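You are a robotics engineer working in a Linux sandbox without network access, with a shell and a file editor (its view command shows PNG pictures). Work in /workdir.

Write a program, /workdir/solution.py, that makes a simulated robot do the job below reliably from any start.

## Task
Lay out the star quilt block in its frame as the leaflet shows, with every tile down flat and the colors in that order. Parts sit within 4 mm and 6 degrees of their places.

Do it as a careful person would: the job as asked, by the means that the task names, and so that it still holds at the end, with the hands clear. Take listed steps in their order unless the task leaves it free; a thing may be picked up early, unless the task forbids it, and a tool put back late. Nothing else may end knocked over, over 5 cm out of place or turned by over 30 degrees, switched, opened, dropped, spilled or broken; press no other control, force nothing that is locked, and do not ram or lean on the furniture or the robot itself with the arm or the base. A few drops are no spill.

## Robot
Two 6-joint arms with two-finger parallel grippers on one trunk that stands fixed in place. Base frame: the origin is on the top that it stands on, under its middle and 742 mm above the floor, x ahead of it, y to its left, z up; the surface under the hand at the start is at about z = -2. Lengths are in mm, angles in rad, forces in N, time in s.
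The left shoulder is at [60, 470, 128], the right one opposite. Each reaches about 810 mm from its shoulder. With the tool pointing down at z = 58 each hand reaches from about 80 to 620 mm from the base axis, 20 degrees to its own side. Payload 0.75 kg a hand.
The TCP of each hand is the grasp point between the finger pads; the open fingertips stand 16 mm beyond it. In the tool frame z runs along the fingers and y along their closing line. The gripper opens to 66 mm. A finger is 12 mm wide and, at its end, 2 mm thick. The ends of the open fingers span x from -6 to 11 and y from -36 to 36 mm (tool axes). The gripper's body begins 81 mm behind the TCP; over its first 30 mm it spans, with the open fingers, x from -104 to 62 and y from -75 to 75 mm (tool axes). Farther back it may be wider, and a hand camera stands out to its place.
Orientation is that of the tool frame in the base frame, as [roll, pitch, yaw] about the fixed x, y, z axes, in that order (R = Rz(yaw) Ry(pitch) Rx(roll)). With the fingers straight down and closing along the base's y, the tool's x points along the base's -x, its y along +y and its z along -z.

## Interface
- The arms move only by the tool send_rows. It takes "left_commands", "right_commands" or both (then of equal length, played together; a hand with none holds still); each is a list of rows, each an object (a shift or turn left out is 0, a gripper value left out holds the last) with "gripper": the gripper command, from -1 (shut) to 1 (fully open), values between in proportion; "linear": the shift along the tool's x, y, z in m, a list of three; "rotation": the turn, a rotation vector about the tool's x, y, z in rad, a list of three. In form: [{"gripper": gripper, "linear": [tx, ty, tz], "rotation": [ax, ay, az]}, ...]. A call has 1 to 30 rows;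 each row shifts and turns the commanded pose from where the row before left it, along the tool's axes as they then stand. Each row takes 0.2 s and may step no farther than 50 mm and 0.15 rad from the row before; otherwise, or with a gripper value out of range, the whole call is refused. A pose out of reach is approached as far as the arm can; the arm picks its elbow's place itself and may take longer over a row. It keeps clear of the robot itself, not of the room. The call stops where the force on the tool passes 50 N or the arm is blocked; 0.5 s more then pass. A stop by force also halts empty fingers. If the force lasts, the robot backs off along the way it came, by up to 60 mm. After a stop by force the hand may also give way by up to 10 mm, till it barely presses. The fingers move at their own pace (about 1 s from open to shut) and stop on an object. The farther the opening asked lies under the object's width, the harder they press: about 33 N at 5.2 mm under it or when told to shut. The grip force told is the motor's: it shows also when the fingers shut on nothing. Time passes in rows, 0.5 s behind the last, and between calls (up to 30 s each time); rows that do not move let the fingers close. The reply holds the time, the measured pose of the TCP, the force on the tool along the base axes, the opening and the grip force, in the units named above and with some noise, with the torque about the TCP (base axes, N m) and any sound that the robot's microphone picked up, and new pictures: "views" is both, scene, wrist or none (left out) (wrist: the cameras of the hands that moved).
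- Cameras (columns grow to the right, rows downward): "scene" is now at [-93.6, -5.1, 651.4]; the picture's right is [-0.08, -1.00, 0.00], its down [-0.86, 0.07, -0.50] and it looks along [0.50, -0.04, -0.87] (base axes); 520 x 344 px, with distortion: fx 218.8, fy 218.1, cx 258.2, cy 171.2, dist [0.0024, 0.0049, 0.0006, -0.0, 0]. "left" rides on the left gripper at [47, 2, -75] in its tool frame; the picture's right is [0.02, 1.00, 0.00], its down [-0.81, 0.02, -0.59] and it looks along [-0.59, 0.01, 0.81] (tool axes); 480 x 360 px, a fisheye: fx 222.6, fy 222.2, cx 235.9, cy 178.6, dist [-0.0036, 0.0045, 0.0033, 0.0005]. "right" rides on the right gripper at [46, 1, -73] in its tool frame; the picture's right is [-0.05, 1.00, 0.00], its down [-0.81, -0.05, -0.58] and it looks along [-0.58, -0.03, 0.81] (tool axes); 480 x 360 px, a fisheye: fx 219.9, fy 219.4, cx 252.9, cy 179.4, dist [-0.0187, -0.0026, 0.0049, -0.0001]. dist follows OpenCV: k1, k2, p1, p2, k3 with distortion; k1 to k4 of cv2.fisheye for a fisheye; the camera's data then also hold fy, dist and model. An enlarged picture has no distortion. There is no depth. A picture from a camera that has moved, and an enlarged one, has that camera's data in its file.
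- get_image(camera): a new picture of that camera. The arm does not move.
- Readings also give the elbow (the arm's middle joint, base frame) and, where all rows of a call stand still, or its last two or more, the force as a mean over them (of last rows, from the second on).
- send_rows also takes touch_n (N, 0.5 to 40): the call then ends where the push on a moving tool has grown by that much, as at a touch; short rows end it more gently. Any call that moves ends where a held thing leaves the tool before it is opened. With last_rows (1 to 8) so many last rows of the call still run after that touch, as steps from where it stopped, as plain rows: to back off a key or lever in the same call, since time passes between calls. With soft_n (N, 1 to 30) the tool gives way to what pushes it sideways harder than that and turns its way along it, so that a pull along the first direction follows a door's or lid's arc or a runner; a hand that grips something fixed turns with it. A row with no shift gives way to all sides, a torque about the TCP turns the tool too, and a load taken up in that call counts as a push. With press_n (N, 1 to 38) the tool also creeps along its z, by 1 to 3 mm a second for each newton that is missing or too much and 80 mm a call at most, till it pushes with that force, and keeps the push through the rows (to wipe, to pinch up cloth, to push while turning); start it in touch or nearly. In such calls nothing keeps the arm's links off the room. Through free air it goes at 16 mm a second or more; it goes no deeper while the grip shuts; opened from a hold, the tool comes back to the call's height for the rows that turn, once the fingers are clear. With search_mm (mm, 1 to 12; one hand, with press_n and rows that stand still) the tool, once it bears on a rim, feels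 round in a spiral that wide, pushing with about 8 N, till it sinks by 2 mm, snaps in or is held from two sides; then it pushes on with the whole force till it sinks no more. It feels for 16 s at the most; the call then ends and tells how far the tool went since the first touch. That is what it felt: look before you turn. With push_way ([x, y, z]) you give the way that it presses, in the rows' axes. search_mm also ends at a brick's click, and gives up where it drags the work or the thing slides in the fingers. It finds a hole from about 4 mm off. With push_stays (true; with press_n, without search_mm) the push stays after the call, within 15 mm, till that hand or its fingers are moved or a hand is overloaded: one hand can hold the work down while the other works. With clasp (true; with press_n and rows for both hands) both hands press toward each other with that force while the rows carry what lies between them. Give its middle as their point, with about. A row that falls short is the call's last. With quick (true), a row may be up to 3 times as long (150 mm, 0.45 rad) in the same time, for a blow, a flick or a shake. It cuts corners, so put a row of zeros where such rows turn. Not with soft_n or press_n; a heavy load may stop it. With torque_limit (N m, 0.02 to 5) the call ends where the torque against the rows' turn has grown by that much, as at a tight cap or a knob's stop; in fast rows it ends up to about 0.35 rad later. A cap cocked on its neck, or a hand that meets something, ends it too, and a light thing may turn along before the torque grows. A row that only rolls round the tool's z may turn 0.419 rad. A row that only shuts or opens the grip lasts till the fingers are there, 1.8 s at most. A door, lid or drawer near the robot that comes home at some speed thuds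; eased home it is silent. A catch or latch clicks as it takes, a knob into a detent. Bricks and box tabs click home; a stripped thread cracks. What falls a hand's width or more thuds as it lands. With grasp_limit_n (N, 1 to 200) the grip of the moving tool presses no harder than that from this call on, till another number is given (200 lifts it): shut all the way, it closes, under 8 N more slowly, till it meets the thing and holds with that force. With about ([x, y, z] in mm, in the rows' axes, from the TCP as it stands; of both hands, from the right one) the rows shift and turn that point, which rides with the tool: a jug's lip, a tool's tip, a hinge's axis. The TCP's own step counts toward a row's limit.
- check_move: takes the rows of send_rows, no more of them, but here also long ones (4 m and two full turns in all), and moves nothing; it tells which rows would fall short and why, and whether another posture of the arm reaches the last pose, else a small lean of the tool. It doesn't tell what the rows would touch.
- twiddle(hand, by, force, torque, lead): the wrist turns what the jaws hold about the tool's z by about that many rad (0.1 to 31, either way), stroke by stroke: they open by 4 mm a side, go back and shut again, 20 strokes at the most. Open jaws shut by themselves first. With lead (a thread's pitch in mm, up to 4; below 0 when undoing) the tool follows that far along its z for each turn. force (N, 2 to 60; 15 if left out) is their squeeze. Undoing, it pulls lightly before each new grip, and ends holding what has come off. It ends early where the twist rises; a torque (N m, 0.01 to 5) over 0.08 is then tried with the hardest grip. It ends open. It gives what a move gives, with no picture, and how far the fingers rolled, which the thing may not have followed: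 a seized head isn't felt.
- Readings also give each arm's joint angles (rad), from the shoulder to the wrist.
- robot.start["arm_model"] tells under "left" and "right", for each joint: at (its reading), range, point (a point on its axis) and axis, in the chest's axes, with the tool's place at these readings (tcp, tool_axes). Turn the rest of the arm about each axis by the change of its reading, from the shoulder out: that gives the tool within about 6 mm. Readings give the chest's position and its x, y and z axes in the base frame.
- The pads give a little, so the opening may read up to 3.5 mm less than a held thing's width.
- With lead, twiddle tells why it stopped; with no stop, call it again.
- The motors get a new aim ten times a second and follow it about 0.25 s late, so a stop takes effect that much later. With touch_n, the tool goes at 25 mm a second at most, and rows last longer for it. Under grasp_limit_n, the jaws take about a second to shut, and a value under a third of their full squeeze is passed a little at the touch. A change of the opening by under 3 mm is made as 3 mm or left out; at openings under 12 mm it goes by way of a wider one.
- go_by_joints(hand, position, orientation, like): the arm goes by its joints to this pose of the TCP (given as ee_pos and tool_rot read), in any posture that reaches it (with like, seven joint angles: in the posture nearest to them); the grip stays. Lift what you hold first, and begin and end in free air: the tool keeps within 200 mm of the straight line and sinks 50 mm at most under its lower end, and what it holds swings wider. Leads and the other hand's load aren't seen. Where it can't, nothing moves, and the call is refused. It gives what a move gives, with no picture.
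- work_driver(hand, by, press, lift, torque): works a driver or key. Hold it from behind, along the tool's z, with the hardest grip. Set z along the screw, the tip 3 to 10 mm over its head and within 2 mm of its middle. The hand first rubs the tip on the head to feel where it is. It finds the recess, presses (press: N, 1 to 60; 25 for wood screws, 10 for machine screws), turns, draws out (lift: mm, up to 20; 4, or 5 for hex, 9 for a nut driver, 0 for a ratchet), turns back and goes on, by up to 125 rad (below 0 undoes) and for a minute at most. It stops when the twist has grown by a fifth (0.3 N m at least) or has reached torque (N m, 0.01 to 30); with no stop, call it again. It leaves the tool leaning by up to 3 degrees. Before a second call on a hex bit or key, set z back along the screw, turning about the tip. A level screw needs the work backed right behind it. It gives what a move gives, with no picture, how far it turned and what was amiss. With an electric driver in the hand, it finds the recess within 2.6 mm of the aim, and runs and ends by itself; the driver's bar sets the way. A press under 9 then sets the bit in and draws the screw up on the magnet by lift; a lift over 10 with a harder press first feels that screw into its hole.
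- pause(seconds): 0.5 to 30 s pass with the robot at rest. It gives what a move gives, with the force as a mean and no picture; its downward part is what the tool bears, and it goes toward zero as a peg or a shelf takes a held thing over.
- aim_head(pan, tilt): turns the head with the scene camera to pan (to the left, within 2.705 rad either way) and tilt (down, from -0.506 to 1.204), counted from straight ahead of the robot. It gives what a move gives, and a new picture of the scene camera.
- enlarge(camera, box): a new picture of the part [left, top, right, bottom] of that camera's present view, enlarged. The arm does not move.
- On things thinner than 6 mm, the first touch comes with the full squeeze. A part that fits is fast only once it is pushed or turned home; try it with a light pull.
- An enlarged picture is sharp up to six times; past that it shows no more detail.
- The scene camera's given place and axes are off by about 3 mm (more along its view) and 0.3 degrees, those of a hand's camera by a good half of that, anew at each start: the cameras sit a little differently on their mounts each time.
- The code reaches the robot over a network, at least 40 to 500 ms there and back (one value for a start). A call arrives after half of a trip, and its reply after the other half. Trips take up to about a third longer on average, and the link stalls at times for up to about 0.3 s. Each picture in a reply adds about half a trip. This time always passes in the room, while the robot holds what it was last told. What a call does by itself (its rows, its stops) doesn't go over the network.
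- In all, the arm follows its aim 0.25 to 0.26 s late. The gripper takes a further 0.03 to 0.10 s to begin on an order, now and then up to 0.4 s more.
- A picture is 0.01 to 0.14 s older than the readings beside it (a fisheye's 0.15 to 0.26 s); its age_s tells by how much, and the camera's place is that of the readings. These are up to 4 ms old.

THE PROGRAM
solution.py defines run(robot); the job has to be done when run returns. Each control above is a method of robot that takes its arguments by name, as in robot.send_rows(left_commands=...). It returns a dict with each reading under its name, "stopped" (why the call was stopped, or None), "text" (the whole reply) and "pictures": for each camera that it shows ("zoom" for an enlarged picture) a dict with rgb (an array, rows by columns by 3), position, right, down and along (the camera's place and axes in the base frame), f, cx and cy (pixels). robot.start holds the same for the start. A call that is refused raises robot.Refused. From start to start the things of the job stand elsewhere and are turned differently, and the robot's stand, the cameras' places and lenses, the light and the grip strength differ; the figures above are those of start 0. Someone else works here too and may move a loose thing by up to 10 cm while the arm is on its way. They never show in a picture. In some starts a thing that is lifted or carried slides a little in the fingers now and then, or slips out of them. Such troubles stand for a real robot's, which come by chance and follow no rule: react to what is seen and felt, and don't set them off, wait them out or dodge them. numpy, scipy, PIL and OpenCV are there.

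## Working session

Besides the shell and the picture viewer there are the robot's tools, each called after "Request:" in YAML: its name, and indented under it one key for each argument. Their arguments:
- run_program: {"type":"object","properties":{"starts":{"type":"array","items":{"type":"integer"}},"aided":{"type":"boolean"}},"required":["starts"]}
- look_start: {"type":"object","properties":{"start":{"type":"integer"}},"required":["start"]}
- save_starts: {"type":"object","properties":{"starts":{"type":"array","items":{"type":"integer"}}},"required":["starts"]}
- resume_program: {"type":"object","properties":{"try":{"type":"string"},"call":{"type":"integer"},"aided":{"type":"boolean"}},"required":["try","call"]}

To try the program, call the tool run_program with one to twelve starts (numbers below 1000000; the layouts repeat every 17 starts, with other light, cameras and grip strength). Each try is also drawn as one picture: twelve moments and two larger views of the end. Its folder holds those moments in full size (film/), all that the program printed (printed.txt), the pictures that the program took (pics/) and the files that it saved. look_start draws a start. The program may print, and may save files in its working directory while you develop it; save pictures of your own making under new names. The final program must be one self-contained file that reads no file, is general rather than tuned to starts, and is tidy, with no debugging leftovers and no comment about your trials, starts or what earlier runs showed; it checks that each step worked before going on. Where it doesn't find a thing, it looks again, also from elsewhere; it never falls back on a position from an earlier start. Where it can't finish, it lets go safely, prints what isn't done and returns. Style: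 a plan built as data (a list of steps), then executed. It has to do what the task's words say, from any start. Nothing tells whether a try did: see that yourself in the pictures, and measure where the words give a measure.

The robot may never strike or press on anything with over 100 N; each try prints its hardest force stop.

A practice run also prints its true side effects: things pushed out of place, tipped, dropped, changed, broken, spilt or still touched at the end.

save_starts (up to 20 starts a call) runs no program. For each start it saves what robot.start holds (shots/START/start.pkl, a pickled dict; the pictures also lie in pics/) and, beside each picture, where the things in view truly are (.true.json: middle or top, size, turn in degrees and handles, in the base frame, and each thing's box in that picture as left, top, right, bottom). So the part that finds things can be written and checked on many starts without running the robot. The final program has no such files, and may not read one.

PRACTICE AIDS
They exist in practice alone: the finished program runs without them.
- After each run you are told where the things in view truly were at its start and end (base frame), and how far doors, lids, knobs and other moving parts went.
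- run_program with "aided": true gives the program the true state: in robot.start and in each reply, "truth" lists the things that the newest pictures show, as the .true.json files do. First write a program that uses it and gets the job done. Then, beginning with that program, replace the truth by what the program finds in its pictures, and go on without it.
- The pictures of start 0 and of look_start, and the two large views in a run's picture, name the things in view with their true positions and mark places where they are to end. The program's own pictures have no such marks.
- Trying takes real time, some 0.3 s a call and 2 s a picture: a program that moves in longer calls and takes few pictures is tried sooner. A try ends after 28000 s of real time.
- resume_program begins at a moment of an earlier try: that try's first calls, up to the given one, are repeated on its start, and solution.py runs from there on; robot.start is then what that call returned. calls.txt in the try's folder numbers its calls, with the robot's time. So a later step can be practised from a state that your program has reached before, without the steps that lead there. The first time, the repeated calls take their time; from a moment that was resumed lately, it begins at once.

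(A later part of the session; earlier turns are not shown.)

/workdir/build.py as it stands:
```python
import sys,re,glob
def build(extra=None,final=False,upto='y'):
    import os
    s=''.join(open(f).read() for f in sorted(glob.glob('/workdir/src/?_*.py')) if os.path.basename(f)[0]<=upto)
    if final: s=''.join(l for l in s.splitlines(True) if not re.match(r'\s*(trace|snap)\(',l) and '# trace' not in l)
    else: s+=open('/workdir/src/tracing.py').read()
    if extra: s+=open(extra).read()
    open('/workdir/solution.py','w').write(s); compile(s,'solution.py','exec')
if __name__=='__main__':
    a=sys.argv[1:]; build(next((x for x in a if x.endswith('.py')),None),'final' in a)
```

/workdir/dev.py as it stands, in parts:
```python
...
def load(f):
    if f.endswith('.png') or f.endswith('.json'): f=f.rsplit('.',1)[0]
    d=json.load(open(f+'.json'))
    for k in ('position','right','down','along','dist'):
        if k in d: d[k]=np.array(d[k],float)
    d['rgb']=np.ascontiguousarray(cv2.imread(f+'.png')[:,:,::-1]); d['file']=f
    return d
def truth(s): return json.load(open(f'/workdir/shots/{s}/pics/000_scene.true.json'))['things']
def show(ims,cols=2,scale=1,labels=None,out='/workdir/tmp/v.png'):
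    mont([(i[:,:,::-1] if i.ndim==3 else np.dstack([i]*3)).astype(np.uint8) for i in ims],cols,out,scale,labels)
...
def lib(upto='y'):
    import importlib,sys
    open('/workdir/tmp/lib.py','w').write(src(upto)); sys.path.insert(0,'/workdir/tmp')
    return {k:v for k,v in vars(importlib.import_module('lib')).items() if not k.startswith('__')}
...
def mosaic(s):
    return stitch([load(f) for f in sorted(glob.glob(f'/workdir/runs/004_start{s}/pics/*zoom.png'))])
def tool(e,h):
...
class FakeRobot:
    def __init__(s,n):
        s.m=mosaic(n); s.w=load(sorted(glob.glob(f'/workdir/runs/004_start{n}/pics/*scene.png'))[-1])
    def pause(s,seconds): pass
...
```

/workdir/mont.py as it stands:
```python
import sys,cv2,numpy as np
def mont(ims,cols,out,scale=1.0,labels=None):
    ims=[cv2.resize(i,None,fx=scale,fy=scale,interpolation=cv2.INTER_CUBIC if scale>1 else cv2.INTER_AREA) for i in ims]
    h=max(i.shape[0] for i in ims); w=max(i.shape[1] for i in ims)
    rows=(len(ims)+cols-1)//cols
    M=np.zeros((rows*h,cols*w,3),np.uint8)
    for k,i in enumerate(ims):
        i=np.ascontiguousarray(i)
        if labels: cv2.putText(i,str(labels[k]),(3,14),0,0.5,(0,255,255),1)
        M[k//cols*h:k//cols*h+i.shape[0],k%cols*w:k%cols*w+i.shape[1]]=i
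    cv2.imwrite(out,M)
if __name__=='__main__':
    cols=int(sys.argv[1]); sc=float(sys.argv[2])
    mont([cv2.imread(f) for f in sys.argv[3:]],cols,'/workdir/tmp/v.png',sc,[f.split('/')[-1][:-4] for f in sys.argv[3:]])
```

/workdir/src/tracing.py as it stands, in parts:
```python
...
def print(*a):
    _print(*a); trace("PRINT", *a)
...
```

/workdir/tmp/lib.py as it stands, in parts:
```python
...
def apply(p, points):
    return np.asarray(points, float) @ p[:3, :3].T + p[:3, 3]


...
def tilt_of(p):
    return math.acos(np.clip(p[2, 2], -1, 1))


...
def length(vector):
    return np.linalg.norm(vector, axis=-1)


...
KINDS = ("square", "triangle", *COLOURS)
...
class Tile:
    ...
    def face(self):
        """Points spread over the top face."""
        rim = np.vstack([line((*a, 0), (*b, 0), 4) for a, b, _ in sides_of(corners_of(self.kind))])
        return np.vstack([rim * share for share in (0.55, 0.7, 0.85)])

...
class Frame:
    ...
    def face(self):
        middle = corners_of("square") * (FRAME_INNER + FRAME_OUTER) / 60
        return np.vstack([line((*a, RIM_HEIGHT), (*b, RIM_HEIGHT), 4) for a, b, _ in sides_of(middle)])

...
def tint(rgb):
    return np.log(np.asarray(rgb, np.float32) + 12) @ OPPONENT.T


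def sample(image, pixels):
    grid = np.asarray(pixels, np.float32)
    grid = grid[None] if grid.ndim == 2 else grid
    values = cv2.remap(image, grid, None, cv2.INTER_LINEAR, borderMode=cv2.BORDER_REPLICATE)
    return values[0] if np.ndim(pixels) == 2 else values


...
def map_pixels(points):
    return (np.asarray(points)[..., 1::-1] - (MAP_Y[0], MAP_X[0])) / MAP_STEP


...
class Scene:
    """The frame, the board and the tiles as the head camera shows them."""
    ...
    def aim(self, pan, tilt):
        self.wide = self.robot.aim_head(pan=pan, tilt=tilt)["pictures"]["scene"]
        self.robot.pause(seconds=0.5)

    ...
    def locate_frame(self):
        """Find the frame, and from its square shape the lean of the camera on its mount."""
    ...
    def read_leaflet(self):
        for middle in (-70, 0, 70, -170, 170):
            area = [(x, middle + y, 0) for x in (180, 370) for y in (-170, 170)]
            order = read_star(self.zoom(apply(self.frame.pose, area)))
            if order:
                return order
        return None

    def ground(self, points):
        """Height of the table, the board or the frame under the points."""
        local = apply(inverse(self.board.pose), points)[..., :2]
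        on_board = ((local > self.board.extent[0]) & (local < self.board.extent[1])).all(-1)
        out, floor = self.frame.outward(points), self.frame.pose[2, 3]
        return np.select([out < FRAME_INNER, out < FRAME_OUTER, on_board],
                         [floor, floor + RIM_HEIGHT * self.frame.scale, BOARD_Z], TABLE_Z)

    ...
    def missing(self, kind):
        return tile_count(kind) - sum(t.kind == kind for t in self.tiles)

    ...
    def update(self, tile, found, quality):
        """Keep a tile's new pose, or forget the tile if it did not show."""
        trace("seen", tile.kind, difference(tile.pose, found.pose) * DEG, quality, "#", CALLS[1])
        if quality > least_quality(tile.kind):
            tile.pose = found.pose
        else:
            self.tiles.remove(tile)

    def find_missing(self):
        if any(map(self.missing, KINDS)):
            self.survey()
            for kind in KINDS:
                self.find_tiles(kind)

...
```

Request:
run_program:
  starts: [210,212,231,203,209,249,238,104,204,216,218,221]
  aided: true

```text
start 210: the program ran to its end; ended at 21 s after 38 calls; force stops 0; side effects: none; picture: runs/024_start210/film.png
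truly, at the start (base frame, mm): diamond tile middle [526.0, -237.0, 18.0], turned 114.0 degrees; diamond tile middle [147.0, -12.0, 8.0], turned 129.0 degrees; diamond tile middle [430.0, 144.0, 18.0], turned 106.0 degrees; diamond tile middle [121.0, -277.0, 8.0], turned 31.0 degrees; diamond tile middle [402.0, -271.0, 18.0], turned 153.0 degrees; diamond tile middle [347.0, 145.0, 18.0], turned 44.0 degrees; diamond tile middle [256.0, 182.0, 18.0], turned 31.0 degrees; diamond tile middle [470.0, -252.0, 18.0], turned -55.0 degrees; triangle tile middle [244.0, 302.0, 18.0], turned -29.0 degrees; triangle tile middle [367.0, 270.0, 18.0], turned -13.0 degrees; triangle tile middle [423.0, -447.0, 18.0], turned 159.0 degrees; triangle tile middle [500.0, -386.0, 18.0], turned 94.0 degrees; square tile middle [119.0, 337.0, 8.0], turned 114.0 degrees; square tile middle [427.0, 375.0, 15.0], turned 47.0 degrees; square tile middle [363.0, -499.0, 14.0], turned 78.0 degrees; square tile middle [576.0, -408.0, 18.0], turned 48.0 degrees
truly, at the end (base frame, mm): diamond tile middle [526.0, -237.0, 18.0], turned 114.0 degrees; diamond tile middle [147.0, -12.0, 8.0], turned 129.0 degrees; diamond tile middle [430.0, 144.0, 18.0], turned 106.0 degrees; diamond tile middle [121.0, -277.0, 8.0], turned 31.0 degrees; diamond tile middle [402.0, -271.0, 18.0], turned 153.0 degrees; diamond tile middle [347.0, 145.0, 18.0], turned 44.0 degrees; diamond tile middle [256.0, 182.0, 18.0], turned 31.0 degrees; diamond tile middle [470.0, -252.0, 18.0], turned -55.0 degrees; triangle tile middle [244.0, 302.0, 18.0], turned -29.0 degrees; triangle tile middle [367.0, 270.0, 18.0], turned -13.0 degrees; triangle tile middle [423.0, -447.0, 18.0], turned 159.0 degrees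; triangle tile middle [500.0, -386.0, 18.0], turned 94.0 degrees; square tile middle [119.0, 337.0, 8.0], turned 114.0 degrees; square tile middle [427.0, 375.0, 15.0], turned 47.0 degrees; square tile middle [363.0, -499.0, 14.0], turned 78.0 degrees; square tile middle [576.0, -408.0, 18.0], turned 48.0 degrees
['fingers [2.7 1.0 -0.6] 0.99', 'fingers [1.0 0.2 -0.1] 0.95']

start 212: the program ran to its end; ended at 23 s after 38 calls; force stops 0; side effects: none; picture: runs/024_start212/film.png
truly, at the start (base frame, mm): diamond tile middle [407.0, -156.0, 17.0], turned -83.0 degrees; diamond tile middle [302.0, 344.0, 17.0], turned -48.0 degrees; diamond tile middle [482.0, -182.0, 17.0], turned 116.0 degrees; diamond tile middle [110.0, -140.0, 8.0], turned 140.0 degrees; diamond tile middle [550.0, 94.0, 17.0], turned 88.0 degrees; diamond tile middle [389.0, 257.0, 17.0], turned 102.0 degrees; diamond tile middle [331.0, -165.0, 17.0], turned 117.0 degrees; diamond tile middle [476.0, 256.0, 17.0], turned 96.0 degrees; triangle tile middle [412.0, 426.0, 17.0], turned 48.0 degrees; triangle tile middle [502.0, 472.0, 11.0], turned 68.0 degrees; triangle tile middle [325.0, -290.0, 17.0], turned -80.0 degrees; triangle tile middle [385.0, -295.0, 17.0], turned 80.0 degrees; square tile middle [339.0, 458.0, 17.0], turned -161.0 degrees; square tile middle [630.0, 469.0, 8.0], turned -100.0 degrees; square tile middle [180.0, -366.0, 8.0], turned 143.0 degrees; square tile middle [467.0, -351.0, 17.0], turned 177.0 degrees
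truly, at the end (base frame, mm): diamond tile middle [407.0, -156.0, 17.0], turned -83.0 degrees; diamond tile middle [302.0, 344.0, 17.0], turned -48.0 degrees; diamond tile middle [482.0, -182.0, 17.0], turned 116.0 degrees; diamond tile middle [110.0, -140.0, 8.0], turned 140.0 degrees; diamond tile middle [550.0, 94.0, 17.0], turned 88.0 degrees; diamond tile middle [389.0, 257.0, 17.0], turned 102.0 degrees; diamond tile middle [331.0, -165.0, 17.0], turned 117.0 degrees; diamond tile middle [476.0, 256.0, 17.0], turned 96.0 degrees; triangle tile middle [412.0, 426.0, 17.0], turned 48.0 degrees; triangle tile middle [502.0, 472.0, 11.0], turned 68.0 degrees; triangle tile middle [325.0, -290.0, 17.0], turned -80.0 degrees; triangle tile middle [385.0, -295.0, 17.0], turned 80.0 degrees; square tile middle [339.0, 458.0, 17.0], turned -161.0 degrees; square tile middle [630.0, 469.0, 8.0], turned -100.0 degrees; square tile middle [180.0, -366.0, 8.0], turned 143.0 degrees; square tile middle [467.0, -351.0, 17.0], turned 177.0 degrees
['fingers [1.2 -0.2 -3.3] 0.97', 'fingers [1.6 1.7 -1.1] 0.98']

start 231: the program ran to its end; ended at 26 s after 38 calls; force stops 0; side effects: none; picture: runs/024_start231/film.png
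truly, at the start (base frame, mm): diamond tile middle [343.0, -267.0, 12.0], turned -68.0 degrees; diamond tile middle [140.0, 137.0, 2.0], turned -140.0 degrees; diamond tile middle [380.0, 267.0, 12.0], turned 117.0 degrees; diamond tile middle [444.0, -118.0, 12.0], turned 90.0 degrees; diamond tile middle [309.0, 252.0, 12.0], turned 105.0 degrees; diamond tile middle [468.0, 278.0, 12.0], turned -119.0 degrees; diamond tile middle [389.0, -153.0, 12.0], turned 84.0 degrees; diamond tile middle [518.0, -115.0, 12.0], turned -24.0 degrees; triangle tile middle [298.0, 389.0, 12.0], turned -60.0 degrees; triangle tile middle [355.0, 421.0, 12.0], turned -62.0 degrees; triangle tile middle [402.0, -251.0, 12.0], turned 112.0 degrees; triangle tile middle [473.0, -359.0, 2.0], turned -12.0 degrees; square tile middle [107.0, 269.0, 2.0], turned 170.0 degrees; square tile middle [429.0, 475.0, 12.0], turned -21.0 degrees; square tile middle [340.0, -387.0, 2.0], turned 78.0 degrees; square tile middle [620.0, -324.0, 2.0], turned -151.0 degrees
truly, at the end (base frame, mm): diamond tile middle [343.0, -267.0, 12.0], turned -68.0 degrees; diamond tile middle [140.0, 137.0, 2.0], turned -140.0 degrees; diamond tile middle [380.0, 267.0, 12.0], turned 117.0 degrees; diamond tile middle [444.0, -118.0, 12.0], turned 90.0 degrees; diamond tile middle [309.0, 252.0, 12.0], turned 105.0 degrees; diamond tile middle [468.0, 278.0, 12.0], turned -119.0 degrees; diamond tile middle [389.0, -153.0, 12.0], turned 84.0 degrees; diamond tile middle [518.0, -115.0, 12.0], turned -24.0 degrees; triangle tile middle [298.0, 389.0, 12.0], turned -60.0 degrees; triangle tile middle [355.0, 421.0, 12.0], turned -62.0 degrees; triangle tile middle [402.0, -251.0, 12.0], turned 112.0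 degrees; triangle tile middle [473.0, -359.0, 2.0], turned -12.0 degrees; square tile middle [107.0, 269.0, 2.0], turned 170.0 degrees; square tile middle [429.0, 475.0, 12.0], turned -21.0 degrees; square tile middle [340.0, -387.0, 2.0], turned 78.0 degrees; square tile middle [620.0, -324.0, 2.0], turned -151.0 degrees
['fingers [1.9 -0.5 -1.8] 0.92', 'fingers [1.7 0.8 0.2] 0.99']

start 203: the program ran to its end; ended at 24 s after 38 calls; force stops 0; side effects: none; picture: runs/024_start203/film.png
truly, at the start (base frame, mm): diamond tile middle [452.0, 228.0, 16.0], turned -51.0 degrees; diamond tile middle [286.0, 193.0, 16.0], turned 62.0 degrees; diamond tile middle [560.0, -206.0, 16.0], turned 98.0 degrees; diamond tile middle [238.0, -203.0, 11.0], turned 119.0 degrees; diamond tile middle [380.0, 228.0, 16.0], turned -35.0 degrees; diamond tile middle [437.0, -233.0, 16.0], turned 39.0 degrees; diamond tile middle [363.0, -209.0, 16.0], turned 61.0 degrees; diamond tile middle [514.0, 222.0, 16.0], turned -73.0 degrees; triangle tile middle [385.0, 377.0, 16.0], turned -123.0 degrees; triangle tile middle [442.0, 428.0, 16.0], turned 31.0 degrees; triangle tile middle [362.0, -292.0, 16.0], turned -45.0 degrees; triangle tile middle [401.0, -414.0, 16.0], turned -164.0 degrees; square tile middle [240.0, 443.0, 11.0], turned 52.0 degrees; square tile middle [531.0, 335.0, 16.0], turned -114.0 degrees; square tile middle [302.0, -357.0, 16.0], turned 3.0 degrees; square tile middle [545.0, -411.0, 16.0], turned 41.0 degrees
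truly, at the end (base frame, mm): diamond tile middle [452.0, 228.0, 16.0], turned -51.0 degrees; diamond tile middle [286.0, 193.0, 16.0], turned 62.0 degrees; diamond tile middle [560.0, -206.0, 16.0], turned 98.0 degrees; diamond tile middle [238.0, -203.0, 11.0], turned 119.0 degrees; diamond tile middle [380.0, 228.0, 16.0], turned -35.0 degrees; diamond tile middle [437.0, -233.0, 16.0], turned 39.0 degrees; diamond tile middle [363.0, -209.0, 16.0], turned 61.0 degrees; diamond tile middle [514.0, 222.0, 16.0], turned -73.0 degrees; triangle tile middle [385.0, 377.0, 16.0], turned -123.0 degrees; triangle tile middle [442.0, 428.0, 16.0], turned 31.0 degrees; triangle tile middle [362.0, -292.0, 16.0], turned -45.0 degrees; triangle tile middle [401.0, -414.0, 16.0], turned -164.0 degrees; square tile middle [240.0, 443.0, 11.0], turned 52.0 degrees; square tile middle [531.0, 335.0, 16.0], turned -114.0 degrees; square tile middle [302.0, -357.0, 16.0], turned 3.0 degrees; square tile middle [545.0, -411.0, 16.0], turned 41.0 degrees
['fingers [2.6 -1.7 -3.9] 0.99', 'fingers [-1.6 -0.1 0.3] 0.97']

start 209: the program ran to its end; ended at 23 s after 38 calls; force stops 0; side effects: none; picture: runs/024_start209/film.png
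truly, at the start (base frame, mm): diamond tile middle [391.0, -312.0, 13.0], turned -135.0 degrees; diamond tile middle [212.0, 329.0, 4.0], turned -101.0 degrees; diamond tile middle [523.0, -112.0, 13.0], turned 85.0 degrees; diamond tile middle [104.0, -203.0, 4.0], turned 166.0 degrees; diamond tile middle [501.0, 42.0, 13.0], turned 103.0 degrees; diamond tile middle [425.0, 72.0, 13.0], turned 92.0 degrees; diamond tile middle [305.0, -355.0, 13.0], turned -110.0 degrees; diamond tile middle [313.0, 99.0, 13.0], turned -115.0 degrees; triangle tile middle [392.0, 273.0, 13.0], turned 94.0 degrees; triangle tile middle [472.0, 306.0, 6.0], turned 79.0 degrees; triangle tile middle [291.0, -498.0, 13.0], turned 71.0 degrees; triangle tile middle [369.0, -479.0, 13.0], turned 86.0 degrees; square tile middle [288.0, 221.0, 13.0], turned 111.0 degrees; square tile middle [521.0, 200.0, 13.0], turned 77.0 degrees; square tile middle [156.0, -105.0, 4.0], turned 161.0 degrees; square tile middle [467.0, -517.0, 13.0], turned 72.0 degrees
truly, at the end (base frame, mm): diamond tile middle [391.0, -312.0, 13.0], turned -135.0 degrees; diamond tile middle [212.0, 329.0, 4.0], turned -101.0 degrees; diamond tile middle [523.0, -112.0, 13.0], turned 85.0 degrees; diamond tile middle [104.0, -203.0, 4.0], turned 166.0 degrees; diamond tile middle [501.0, 42.0, 13.0], turned 103.0 degrees; diamond tile middle [425.0, 72.0, 13.0], turned 92.0 degrees; diamond tile middle [305.0, -355.0, 13.0], turned -110.0 degrees; diamond tile middle [313.0, 99.0, 13.0], turned -115.0 degrees; triangle tile middle [392.0, 273.0, 13.0], turned 94.0 degrees; triangle tile middle [472.0, 306.0, 6.0], turned 79.0 degrees; triangle tile middle [291.0, -498.0, 13.0], turned 71.0 degrees; triangle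 tile middle [369.0, -479.0, 13.0], turned 86.0 degrees; square tile middle [288.0, 221.0, 13.0], turned 111.0 degrees; square tile middle [521.0, 200.0, 13.0], turned 77.0 degrees; square tile middle [156.0, -105.0, 4.0], turned 161.0 degrees; square tile middle [467.0, -517.0, 13.0], turned 72.0 degrees
['fingers [3.5 -1.4 -1.0] 0.99', 'fingers [2.4 1.7 -3.1] 0.94']

start 249: the program ran to its end; ended at 23 s after 38 calls; force stops 0; side effects: none; picture: runs/024_start249/film.png
truly, at the start (base frame, mm): diamond tile middle [303.0, -239.0, 20.0], turned 101.0 degrees; diamond tile middle [122.0, 127.0, 10.0], turned 147.0 degrees; diamond tile middle [478.0, 193.0, 20.0], turned -117.0 degrees; diamond tile middle [90.0, -172.0, 10.0], turned 82.0 degrees; diamond tile middle [317.0, 182.0, 20.0], turned -63.0 degrees; diamond tile middle [472.0, -257.0, 20.0], turned -141.0 degrees; diamond tile middle [418.0, 166.0, 20.0], turned 92.0 degrees; diamond tile middle [396.0, -244.0, 20.0], turned -141.0 degrees; triangle tile middle [291.0, 286.0, 20.0], turned 17.0 degrees; triangle tile middle [416.0, 407.0, 13.0], turned 24.0 degrees; triangle tile middle [325.0, -416.0, 20.0], turned 150.0 degrees; triangle tile middle [405.0, -479.0, 15.0], turned 84.0 degrees; square tile middle [220.0, 322.0, 19.0], turned -97.0 degrees; square tile middle [556.0, 357.0, 16.0], turned -179.0 degrees; square tile middle [276.0, -448.0, 20.0], turned -79.0 degrees; square tile middle [490.0, -443.0, 20.0], turned -111.0 degrees
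truly, at the end (base frame, mm): diamond tile middle [303.0, -239.0, 20.0], turned 101.0 degrees; diamond tile middle [122.0, 127.0, 10.0], turned 147.0 degrees; diamond tile middle [478.0, 193.0, 20.0], turned -117.0 degrees; diamond tile middle [90.0, -172.0, 10.0], turned 82.0 degrees; diamond tile middle [317.0, 182.0, 20.0], turned -63.0 degrees; diamond tile middle [472.0, -257.0, 20.0], turned -141.0 degrees; diamond tile middle [418.0, 166.0, 20.0], turned 92.0 degrees; diamond tile middle [396.0, -244.0, 20.0], turned -141.0 degrees; triangle tile middle [291.0, 286.0, 20.0], turned 17.0 degrees; triangle tile middle [416.0, 407.0, 13.0], turned 24.0 degrees; triangle tile middle [325.0, -416.0, 20.0], turned 150.0 degrees; triangle tile middle [405.0, -479.0, 15.0], turned 84.0 degrees; square tile middle [220.0, 322.0, 19.0], turned -97.0 degrees; square tile middle [556.0, 357.0, 16.0], turned -179.0 degrees; square tile middle [276.0, -448.0, 20.0], turned -79.0 degrees; square tile middle [490.0, -443.0, 20.0], turned -111.0 degrees
['fingers [-0.4 0.8 1.1] 0.98', 'fingers [-0.8 0.8 -0.6] 0.97']

start 238: the program ran to its end; ended at 18 s after 38 calls; force stops 0; side effects: none; picture: runs/024_start238/film.png
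truly, at the start (base frame, mm): diamond tile middle [378.0, -192.0, 19.0], turned -8.0 degrees; diamond tile middle [181.0, 148.0, 19.0], turned -175.0 degrees; diamond tile middle [380.0, 175.0, 19.0], turned 104.0 degrees; diamond tile middle [87.0, -215.0, 10.0], turned -50.0 degrees; diamond tile middle [447.0, -250.0, 19.0], turned -116.0 degrees; diamond tile middle [431.0, 171.0, 19.0], turned -119.0 degrees; diamond tile middle [305.0, 181.0, 19.0], turned -84.0 degrees; diamond tile middle [286.0, -247.0, 19.0], turned 171.0 degrees; triangle tile middle [311.0, 300.0, 19.0], turned -79.0 degrees; triangle tile middle [272.0, 431.0, 10.0], turned 5.0 degrees; triangle tile middle [297.0, -333.0, 19.0], turned 109.0 degrees; triangle tile middle [361.0, -341.0, 19.0], turned -77.0 degrees; square tile middle [106.0, 254.0, 10.0], turned 171.0 degrees; square tile middle [432.0, 306.0, 19.0], turned 47.0 degrees; square tile middle [206.0, -468.0, 10.0], turned -14.0 degrees; square tile middle [507.0, -401.0, 16.0], turned -53.0 degrees
truly, at the end (base frame, mm): diamond tile middle [378.0, -192.0, 19.0], turned -8.0 degrees; diamond tile middle [181.0, 148.0, 19.0], turned -175.0 degrees; diamond tile middle [380.0, 175.0, 19.0], turned 104.0 degrees; diamond tile middle [87.0, -215.0, 10.0], turned -50.0 degrees; diamond tile middle [447.0, -250.0, 19.0], turned -116.0 degrees; diamond tile middle [431.0, 171.0, 19.0], turned -119.0 degrees; diamond tile middle [305.0, 181.0, 19.0], turned -84.0 degrees; diamond tile middle [286.0, -247.0, 19.0], turned 171.0 degrees; triangle tile middle [311.0, 300.0, 19.0], turned -79.0 degrees; triangle tile middle [272.0, 431.0, 10.0], turned 5.0 degrees; triangle tile middle [297.0, -333.0, 19.0], turned 109.0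 degrees; triangle tile middle [361.0, -341.0, 19.0], turned -77.0 degrees; square tile middle [106.0, 254.0, 10.0], turned 171.0 degrees; square tile middle [432.0, 306.0, 19.0], turned 47.0 degrees; square tile middle [206.0, -468.0, 10.0], turned -14.0 degrees; square tile middle [507.0, -401.0, 16.0], turned -53.0 degrees
['fingers [0.8 1.7 -2.8] 0.94', 'fingers [-0.1 2.7 2.6] 0.90']

start 104: the program ran to its end; ended at 19 s after 38 calls; force stops 0; side effects: none; picture: runs/024_start104/film.png
truly, at the start (base frame, mm): diamond tile middle [537.0, -279.0, 15.0], turned -81.0 degrees; diamond tile middle [133.0, 181.0, 5.0], turned 69.0 degrees; diamond tile middle [455.0, -274.0, 15.0], turned -86.0 degrees; diamond tile middle [253.0, -273.0, 11.0], turned -101.0 degrees; diamond tile middle [342.0, 153.0, 15.0], turned 28.0 degrees; diamond tile middle [494.0, 179.0, 15.0], turned -105.0 degrees; diamond tile middle [332.0, -320.0, 15.0], turned 97.0 degrees; diamond tile middle [430.0, 140.0, 15.0], turned -71.0 degrees; triangle tile middle [357.0, 290.0, 15.0], turned -180.0 degrees; triangle tile middle [309.0, 386.0, 5.0], turned 10.0 degrees; triangle tile middle [403.0, -430.0, 15.0], turned -38.0 degrees; triangle tile middle [544.0, -503.0, 8.0], turned 145.0 degrees; square tile middle [145.0, 296.0, 5.0], turned -100.0 degrees; square tile middle [445.0, 244.0, 15.0], turned -25.0 degrees; square tile middle [319.0, -507.0, 11.0], turned 88.0 degrees; square tile middle [534.0, -408.0, 15.0], turned 72.0 degrees
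truly, at the end (base frame, mm): diamond tile middle [537.0, -279.0, 15.0], turned -81.0 degrees; diamond tile middle [133.0, 181.0, 5.0], turned 69.0 degrees; diamond tile middle [455.0, -274.0, 15.0], turned -86.0 degrees; diamond tile middle [253.0, -273.0, 11.0], turned -101.0 degrees; diamond tile middle [342.0, 153.0, 15.0], turned 28.0 degrees; diamond tile middle [494.0, 179.0, 15.0], turned -105.0 degrees; diamond tile middle [332.0, -320.0, 15.0], turned 97.0 degrees; diamond tile middle [430.0, 140.0, 15.0], turned -71.0 degrees; triangle tile middle [357.0, 290.0, 15.0], turned -180.0 degrees; triangle tile middle [309.0, 386.0, 5.0], turned 10.0 degrees; triangle tile middle [403.0, -430.0, 15.0], turned -38.0 degrees; triangle tile middle [544.0, -503.0, 8.0], turned 145.0 degrees; square tile middle [145.0, 296.0, 5.0], turned -100.0 degrees; square tile middle [445.0, 244.0, 15.0], turned -25.0 degrees; square tile middle [319.0, -507.0, 11.0], turned 88.0 degrees; square tile middle [534.0, -408.0, 15.0], turned 72.0 degrees
['fingers [0.3 -2.4 -0.6] 0.97', 'fingers [0.9 3.5 1.2] 0.98']

start 204: the program ran to its end; ended at 24 s after 38 calls; force stops 0; side effects: none; picture: runs/024_start204/film.png
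truly, at the start (base frame, mm): diamond tile middle [378.0, -192.0, 19.0], turned -8.0 degrees; diamond tile middle [181.0, 148.0, 19.0], turned -175.0 degrees; diamond tile middle [380.0, 175.0, 19.0], turned 104.0 degrees; diamond tile middle [87.0, -215.0, 10.0], turned -50.0 degrees; diamond tile middle [447.0, -250.0, 19.0], turned -116.0 degrees; diamond tile middle [431.0, 171.0, 19.0], turned -119.0 degrees; diamond tile middle [305.0, 181.0, 19.0], turned -84.0 degrees; diamond tile middle [286.0, -247.0, 19.0], turned 171.0 degrees; triangle tile middle [311.0, 300.0, 19.0], turned -79.0 degrees; triangle tile middle [272.0, 431.0, 10.0], turned 5.0 degrees; triangle tile middle [297.0, -333.0, 19.0], turned 109.0 degrees; triangle tile middle [361.0, -341.0, 19.0], turned -77.0 degrees; square tile middle [105.0, 254.0, 10.0], turned 171.0 degrees; square tile middle [432.0, 307.0, 19.0], turned 47.0 degrees; square tile middle [206.0, -468.0, 10.0], turned -14.0 degrees; square tile middle [507.0, -401.0, 16.0], turned -53.0 degrees
truly, at the end (base frame, mm): diamond tile middle [378.0, -192.0, 19.0], turned -8.0 degrees; diamond tile middle [181.0, 148.0, 19.0], turned -175.0 degrees; diamond tile middle [380.0, 175.0, 19.0], turned 104.0 degrees; diamond tile middle [87.0, -215.0, 10.0], turned -50.0 degrees; diamond tile middle [447.0, -250.0, 19.0], turned -116.0 degrees; diamond tile middle [431.0, 171.0, 19.0], turned -119.0 degrees; diamond tile middle [305.0, 181.0, 19.0], turned -84.0 degrees; diamond tile middle [286.0, -247.0, 19.0], turned 171.0 degrees; triangle tile middle [311.0, 300.0, 19.0], turned -79.0 degrees; triangle tile middle [272.0, 431.0, 10.0], turned 5.0 degrees; triangle tile middle [297.0, -333.0, 19.0], turned 109.0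 degrees; triangle tile middle [361.0, -341.0, 19.0], turned -77.0 degrees; square tile middle [105.0, 254.0, 10.0], turned 171.0 degrees; square tile middle [432.0, 307.0, 19.0], turned 47.0 degrees; square tile middle [206.0, -468.0, 10.0], turned -14.0 degrees; square tile middle [507.0, -401.0, 16.0], turned -53.0 degrees
['fingers [2.2 -0.6 -1.7] 0.98', 'fingers [-1.6 1.5 1.7] 0.91']

start 216: the program ran to its end; ended at 28 s after 38 calls; force stops 0; side effects: none; picture: runs/024_start216/film.png
truly, at the start (base frame, mm): diamond tile middle [346.0, -218.0, 21.0], turned 96.0 degrees; diamond tile middle [302.0, 368.0, 21.0], turned -143.0 degrees; diamond tile middle [468.0, 192.0, 21.0], turned 73.0 degrees; diamond tile middle [193.0, -203.0, 21.0], turned 89.0 degrees; diamond tile middle [333.0, 251.0, 21.0], turned 86.0 degrees; diamond tile middle [421.0, -205.0, 21.0], turned 94.0 degrees; diamond tile middle [280.0, -179.0, 21.0], turned -83.0 degrees; diamond tile middle [381.0, 209.0, 21.0], turned -107.0 degrees; triangle tile middle [347.0, 470.0, 14.0], turned -70.0 degrees; triangle tile middle [419.0, 342.0, 21.0], turned 49.0 degrees; triangle tile middle [238.0, -413.0, 16.0], turned 171.0 degrees; triangle tile middle [419.0, -313.0, 21.0], turned -141.0 degrees; square tile middle [259.0, 447.0, 21.0], turned 51.0 degrees; square tile middle [493.0, 446.0, 17.0], turned 56.0 degrees; square tile middle [210.0, -324.0, 21.0], turned -124.0 degrees; square tile middle [384.0, -430.0, 18.0], turned 76.0 degrees
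truly, at the end (base frame, mm): diamond tile middle [346.0, -218.0, 21.0], turned 96.0 degrees; diamond tile middle [302.0, 368.0, 21.0], turned -143.0 degrees; diamond tile middle [468.0, 192.0, 21.0], turned 73.0 degrees; diamond tile middle [193.0, -203.0, 21.0], turned 89.0 degrees; diamond tile middle [333.0, 251.0, 21.0], turned 86.0 degrees; diamond tile middle [421.0, -205.0, 21.0], turned 94.0 degrees; diamond tile middle [280.0, -179.0, 21.0], turned -83.0 degrees; diamond tile middle [381.0, 209.0, 21.0], turned -107.0 degrees; triangle tile middle [347.0, 470.0, 14.0], turned -70.0 degrees; triangle tile middle [419.0, 342.0, 21.0], turned 49.0 degrees; triangle tile middle [238.0, -413.0, 16.0], turned 171.0 degrees; triangle tile middle [419.0, -313.0, 21.0], turned -141.0 degrees; square tile middle [259.0, 447.0, 21.0], turned 51.0 degrees; square tile middle [493.0, 446.0, 17.0], turned 56.0 degrees; square tile middle [210.0, -324.0, 21.0], turned -124.0 degrees; square tile middle [384.0, -430.0, 18.0], turned 76.0 degrees
['fingers [1.6 -0.6 -2.2] 0.97', 'fingers [0.2 0.5 0.4] 0.93']

start 218: the program ran to its end; ended at 30 s after 38 calls; force stops 0; side effects: none; picture: runs/024_start218/film.png
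truly, at the start (base frame, mm): diamond tile middle [390.0, 342.0, 17.0], turned 143.0 degrees; diamond tile middle [155.0, 204.0, 7.0], turned 169.0 degrees; diamond tile middle [499.0, -103.0, 17.0], turned -169.0 degrees; diamond tile middle [139.0, -97.0, 7.0], turned -152.0 degrees; diamond tile middle [295.0, 284.0, 17.0], turned -75.0 degrees; diamond tile middle [470.0, 314.0, 17.0], turned 100.0 degrees; diamond tile middle [522.0, 89.0, 17.0], turned -65.0 degrees; diamond tile middle [369.0, -135.0, 17.0], turned 177.0 degrees; triangle tile middle [257.0, 523.0, 14.0], turned 84.0 degrees; triangle tile middle [437.0, 446.0, 17.0], turned 64.0 degrees; triangle tile middle [470.0, -255.0, 17.0], turned -3.0 degrees; triangle tile middle [601.0, -159.0, 7.0], turned -84.0 degrees; square tile middle [209.0, 395.0, 17.0], turned -114.0 degrees; square tile middle [456.0, 521.0, 17.0], turned 1.0 degrees; square tile middle [311.0, -251.0, 17.0], turned 12.0 degrees; square tile middle [596.0, -314.0, 15.0], turned -179.0 degrees
truly, at the end (base frame, mm): diamond tile middle [390.0, 342.0, 17.0], turned 143.0 degrees; diamond tile middle [155.0, 204.0, 7.0], turned 169.0 degrees; diamond tile middle [499.0, -103.0, 17.0], turned -169.0 degrees; diamond tile middle [139.0, -97.0, 7.0], turned -152.0 degrees; diamond tile middle [295.0, 284.0, 17.0], turned -75.0 degrees; diamond tile middle [470.0, 314.0, 17.0], turned 100.0 degrees; diamond tile middle [522.0, 89.0, 17.0], turned -65.0 degrees; diamond tile middle [369.0, -135.0, 17.0], turned 177.0 degrees; triangle tile middle [257.0, 523.0, 14.0], turned 84.0 degrees; triangle tile middle [437.0, 446.0, 17.0], turned 64.0 degrees; triangle tile middle [470.0, -255.0, 17.0], turned -3.0 degrees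; triangle tile middle [601.0, -159.0, 7.0], turned -84.0 degrees; square tile middle [209.0, 395.0, 17.0], turned -114.0 degrees; square tile middle [456.0, 521.0, 17.0], turned 1.0 degrees; square tile middle [311.0, -251.0, 17.0], turned 12.0 degrees; square tile middle [596.0, -314.0, 15.0], turned -179.0 degrees
['fingers [1.7 1.8 -1.1] 0.99', 'fingers [1.3 0.9 0.2] 0.96']

start 221: the program ran to its end; ended at 21 s after 38 calls; force stops 0; side effects: none; picture: runs/024_start221/film.png
truly, at the start (base frame, mm): diamond tile middle [378.0, -192.0, 19.0], turned -8.0 degrees; diamond tile middle [181.0, 148.0, 19.0], turned -175.0 degrees; diamond tile middle [380.0, 175.0, 19.0], turned 104.0 degrees; diamond tile middle [87.0, -215.0, 10.0], turned -50.0 degrees; diamond tile middle [447.0, -250.0, 19.0], turned -116.0 degrees; diamond tile middle [431.0, 171.0, 19.0], turned -119.0 degrees; diamond tile middle [305.0, 181.0, 19.0], turned -84.0 degrees; diamond tile middle [286.0, -247.0, 19.0], turned 171.0 degrees; triangle tile middle [311.0, 300.0, 19.0], turned -79.0 degrees; triangle tile middle [272.0, 431.0, 10.0], turned 5.0 degrees; triangle tile middle [297.0, -333.0, 19.0], turned 109.0 degrees; triangle tile middle [361.0, -341.0, 19.0], turned -77.0 degrees; square tile middle [106.0, 254.0, 10.0], turned 171.0 degrees; square tile middle [432.0, 306.0, 19.0], turned 47.0 degrees; square tile middle [206.0, -468.0, 10.0], turned -14.0 degrees; square tile middle [507.0, -401.0, 16.0], turned -53.0 degrees
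truly, at the end (base frame, mm): diamond tile middle [378.0, -192.0, 19.0], turned -8.0 degrees; diamond tile middle [181.0, 148.0, 19.0], turned -175.0 degrees; diamond tile middle [380.0, 175.0, 19.0], turned 104.0 degrees; diamond tile middle [87.0, -215.0, 10.0], turned -50.0 degrees; diamond tile middle [447.0, -250.0, 19.0], turned -116.0 degrees; diamond tile middle [431.0, 171.0, 19.0], turned -119.0 degrees; diamond tile middle [305.0, 181.0, 19.0], turned -84.0 degrees; diamond tile middle [286.0, -247.0, 19.0], turned 171.0 degrees; triangle tile middle [311.0, 300.0, 19.0], turned -79.0 degrees; triangle tile middle [272.0, 431.0, 10.0], turned 5.0 degrees; triangle tile middle [297.0, -333.0, 19.0], turned 109.0 degrees; triangle tile middle [361.0, -341.0, 19.0], turned -77.0 degrees; square tile middle [106.0, 254.0, 10.0], turned 171.0 degrees; square tile middle [432.0, 306.0, 19.0], turned 47.0 degrees; square tile middle [206.0, -468.0, 10.0], turned -14.0 degrees; square tile middle [507.0, -401.0, 16.0], turned -53.0 degrees
['fingers [1.1 -0.2 -2.5] 0.98', 'fingers [0.8 0.9 -0.1] 0.88']
```

Request:
save_starts:
  starts: [104]

```text
shots/104: start.pkl, pics/000_scene.true.json, pics/000_right.true.json, pics/000_left.true.json
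```

```bash
cd /workdir && export OMP_NUM_THREADS=1 && python3 build.py && sed -i "s#glob.glob(f'/workdir/runs/004_start{s}/pics/\*zoom.png')#glob.glob(f'/workdir/runs/0[02]4_start{s}/pics/*zoom.png')#; s#glob.glob(f'/workdir/runs/004_start{n}/pics/\*scene.png')#glob.glob(f'/workdir/runs/0[02]4_start{n}/pics/*scene.png')#" dev.py && cat > t41.py <<'E'
from dev import *
import time,sys
globals().update(lib()); import lib as B
HARD=[210,212,231,203,209,249,238,104,204,216,218,221]
for s in list(map(int,sys.argv[1:])) or HARD+list(range(12)):
    sup=[]; B.trace=lambda *a: sup.append(a[-1]); t0=time.time()
    S=Scene(FakeRobot(s)); S.aim(0,.95); ok=S.locate_frame()
    if not ok: print(s,'NO FRAME'); continue
    order=S.read_leaflet()
    S.find_missing(); T=truth(s)
    C=np.array([t['centre'] for t in T]); P=np.array([apply(t.pose,np.array([0,4.3*(t.kind=='triangle'),5])*t.scale) for t in S.tiles]); j=length(P[:,None]-C).argmin(1)
    A=np.c_[P[:,:2],np.ones(len(P))]; res=C[j]-P; g=length(res)<25; M=np.linalg.lstsq(A[g],res[g],rcond=None)[0]; res-=A@M
    sup=np.array(sup)
    print(s,''.join(c[0] for c in order or []),'missing',[k for k in KINDS if S.missing(k)],abs(res).max(0),'tilt err %.1f'%max(abs(np.degrees(tilt_of(t.pose))-T[k]['tilt']) for t,k in zip(S.tiles,j)),len(sup),np.sort(sup)[-18:-13],np.ptp(S.board.extent,axis=0).round(),np.round(S.board.stand),'%.0fs'%(time.time()-t0))
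    S.robot=None; S.truth=[(t['name'][:3],c-np.r_[c[:2],1]@M) for t,c in zip(T,C)]; pickle.dump(S,open(f'tmp/scene{s}.pkl','wb'))
E
python3 t41.py
```

```text
210 npty missing [] [0.58 0.59 0.51] tilt err 0.5 16 [0.75 0.76 0.77] [298. 805.] [ 210. -148.  280.] 14s
212 npty missing [] [0.61 0.63 0.55] tilt err 0.3 17 [0.15 0.73 0.79 0.82] [294. 799.] [ 192. -210.  212.] 12s
231 npty missing [] [0.44 0.82 0.37] tilt err 0.8 17 [0.17 0.71 0.74 0.76] [299. 791.] [ 191. -208.  210.] 15s
203 npty missing [] [0.61 0.47 0.33] tilt err 0.7 18 [0.15 0.18 0.7  0.73 0.77] [298. 836.] [ 192. -210.  210.] 17s
209 npty missing [] [0.55 0.7  0.26] tilt err 0.3 17 [0.15 0.69 0.75 0.77] [307. 788.] [ 191. -206.  206.] 16s
249 npty missing [] [0.55 0.42 0.43] tilt err 0.5 17 [0.19 0.71 0.78 0.78] [300. 830.] [ 192. -210.  210.] 15s
238 npty missing [] [0.46 0.51 0.32] tilt err 0.4 16 [0.54 0.76 0.78] [311. 804.] [ 195. -210.  212.] 11s
104 npty missing ['square'] [0.48 0.47 0.28] tilt err 0.4 25 [0.16 0.21 0.22 0.25 0.73] [308. 822.] [ 192. -212.  208.] 18s
204 npty missing [] [0.5  0.62 0.31] tilt err 0.2 16 [0.69 0.75 0.79] [311. 803.] [ 193. -210.  212.] 14s
216 npty missing [] [0.35 0.41 0.38] tilt err 0.7 16 [0.65 0.78 0.81] [293. 837.] [ 189. -198.  224.] 11s
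218 npty missing [] [0.61 0.5  0.84] tilt err 0.7 18 [0.22 0.32 0.58 0.61 0.71] [317. 855.] [ 192. -212.  212.] 15s
221 npty missing [] [0.52 0.56 0.32] tilt err 0.3 17 [0.23 0.68 0.78 0.79] [308. 798.] [ 192. -210.  208.] 12s
0 npty missing [] [0.36 0.54 0.32] tilt err 0.2 16 [0.53 0.73 0.76] [307. 795.] [ 194. -208.  208.] 13s
1 npty missing [] [0.93 0.52 1.99] tilt err 4.9 16 [0.75 0.75 0.8 ] [309. 803.] [ 194. -210.  210.] 14s
2 npty missing [] [0.63 0.69 0.24] tilt err 0.3 17 [0.25 0.56 0.79 0.79] [304. 810.] [ 188. -210.  206.] 13s
3 npty missing [] [1.06 0.56 0.48] tilt err 0.4 17 [0.25 0.67 0.77 0.8 ] [307. 838.] [ 192. -214.  212.] 13s
4 npty missing [] [0.56 0.75 0.94] tilt err 0.9 17 [0.11 0.77 0.81 0.81] [303. 792.] [ 191. -210.  210.] 11s
5 npty missing [] [0.76 0.58 0.45] tilt err 0.1 16 [0.78 0.8  0.81] [313. 804.] [ 192. -210.  210.] 13s
6 npty missing [] [0.6  0.57 0.5 ] tilt err 0.2 16 [0.82 0.83 0.83] [296. 802.] [ 209. -148.  280.] 12s
7 npty missing [] [0.43 0.58 0.42] tilt err 0.9 16 [0.74 0.74 0.75] [306. 823.] [ 196. -212.  214.] 14s
8 npty missing [] [0.55 0.48 0.54] tilt err 0.1 18 [0.12 0.14 0.78 0.81 0.82] [289. 786.] [ 188. -206.  208.] 15s
9 npty missing [] [1.4  0.78 1.09] tilt err 1.4 18 [0.2  0.48 0.65 0.73 0.77] [317. 841.] [ 191. -226.  202.] 13s
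10 npty missing [] [0.42 1.   0.35] tilt err 0.9 17 [0.15 0.77 0.79 0.81] [299. 792.] [ 191. -208.  210.] 14s
11 npty missing [] [0.47 0.39 0.36] tilt err 0.4 17 [0.14 0.74 0.79 0.8 ] [303. 840.] [ 194. -212.  214.] 11s
```

```bash
cd /workdir && export OMP_NUM_THREADS=1 && cat > t42.py <<'E'
from dev import *
globals().update(lib()); import lib as B
ims=[];lab=[]
for s in (104,210,212,231,238,209,218,204):
    S=pickle.load(open(f'tmp/scene{s}.pkl','rb'))
    row=[]
    for n,c in S.truth:
        if S.ground(c+np.array([(25,25,0),(-25,25,0),(25,-25,0),(-25,-25,0)])).min()<0 and (n!='dia' or s in(218,204)):
            u,v=map_pixels(c).astype(int); row.append(cv2.resize(np.pad(S.top,((40,40),(40,40),(0,0)))[v+5:v+75,u+5:u+75],None,fx=2,fy=2,interpolation=cv2.INTER_CUBIC).clip(0,255))
    ims+=row[-4:]+[np.zeros((140,140,3))]*(4-len(row)); lab+=[str(s)]*4
show(ims,8,labels=lab)
E
python3 t42.py
```

```text
(no output)
```

View /workdir/tmp/v.png

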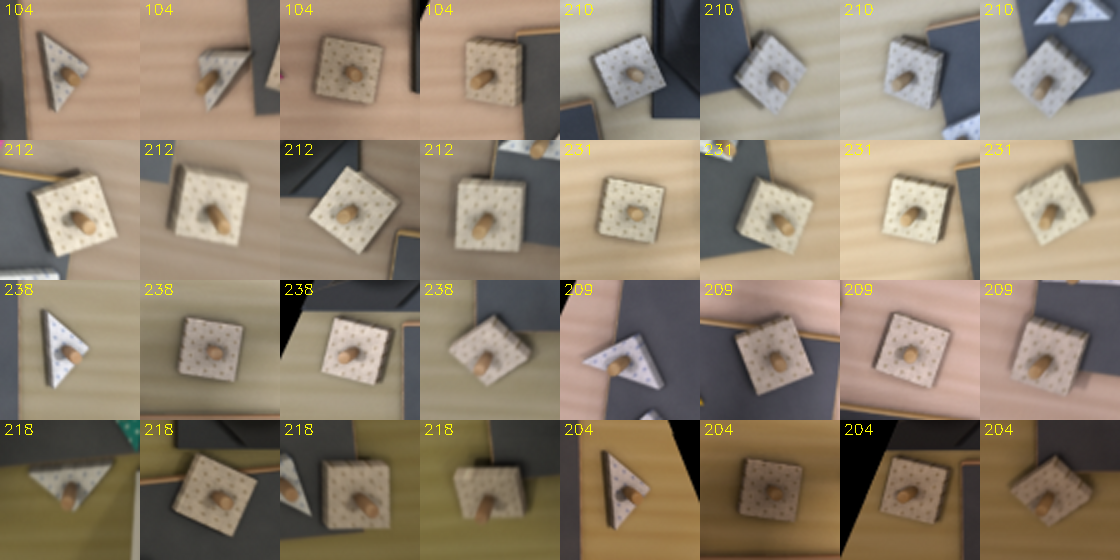

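```bash
cd /workdir && export OMP_NUM_THREADS=1 && cat > t42.py <<'E'
from dev import *
globals().update(lib()); import lib as B
ims=[]
for s in (104,210,212,231,238,209,218,204,0,2,9):
    S=pickle.load(open(f'tmp/scene{s}.pkl','rb'))
    T=tint(S.top)-S.grey
    sp=np.sqrt(abs(cv2.cornerMinEigenVal(np.ascontiguousarray(T[...,0]),5)))
    v=[np.percentile(sample(sp,map_pixels(apply(t.pose,t.face()*t.scale))),30) for t in S.tiles]
    m=np.median(sp)
    print(s,'median %.4f'%m,'inner',np.percentile(sp[60:300,100:560],(50,70))/m,np.array(v)/m)
    if s in (104,218): ims.append(np.clip(sp/m*40,0,255)[20:380,40:620])
show(ims,2)
E
python3 t42.py
```

```text
104 median 0.0059 inner [1.32 1.94] [ 6.22  6.8   9.95  8.06  8.49  7.85 21.07 20.49  6.83  6.95 29.27 25.58 17.39 19.65]
210 median 0.0062 inner [1.31 1.96] [ 7.53  5.25  5.81  5.65  6.01  6.64  6.77  7.62 17.14 18.99  6.82  6.81 28.58 26.7  17.98 15.05]
212 median 0.0048 inner [1.45 2.38] [ 6.91  9.17  7.94  5.91  8.89  8.74  9.94  8.94 25.25 18.44  7.99  8.27 35.95 32.45 26.52 21.28]
231 median 0.0045 inner [1.55 2.49] [ 7.95  8.07  6.76 10.29  9.6  11.18  9.22 10.41 32.01 29.18  8.69  9.55 40.61 39.12 25.21 21.69]
238 median 0.0047 inner [1.53 2.48] [ 8.11  8.9   9.77  8.21 12.59  9.07  9.2   9.76 25.42 25.18  9.09  8.99 40.51 41.67 25.39 28.97]
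209 median 0.0046 inner [1.58 2.59] [ 9.21  9.88 10.06  9.02 10.52  9.75 10.28  9.76 25.9  24.55  9.32  8.65 38.97 37.55 29.85 32.44]
218 median 0.0060 inner [1.2  1.89] [ 7.28  7.33  5.96  4.98  6.7   7.28  7.66  8.18 22.58 18.65  6.88  5.87 24.82 22.19 19.72 17.3 ]
204 median 0.0044 inner [1.76 3.06] [10.49 11.1   9.33 11.68 15.18 11.33 12.69 11.19 26.92 26.66 10.79 11.17 42.9  46.14 38.87 46.06]
0 median 0.0065 inner [1.43 2.16] [ 5.62  5.92  7.19  5.39  8.92  6.61  6.43  7.36 17.26 17.15  6.67  6.65 24.96 26.39 16.63 18.69]
2 median 0.0039 inner [1.7  2.85] [10.03 11.73  9.84 10.51 14.31 12.42 12.54 13.31 32.38 32.96 10.31 10.49 46.47 41.89 26.87 31.06]
9 median 0.0048 inner [1.39 2.32] [ 9.39  7.97  5.72  7.42  7.85 10.91  9.84  7.14 25.46 24.98  8.54  8.09 33.91 38.77 22.56 25.72]
```

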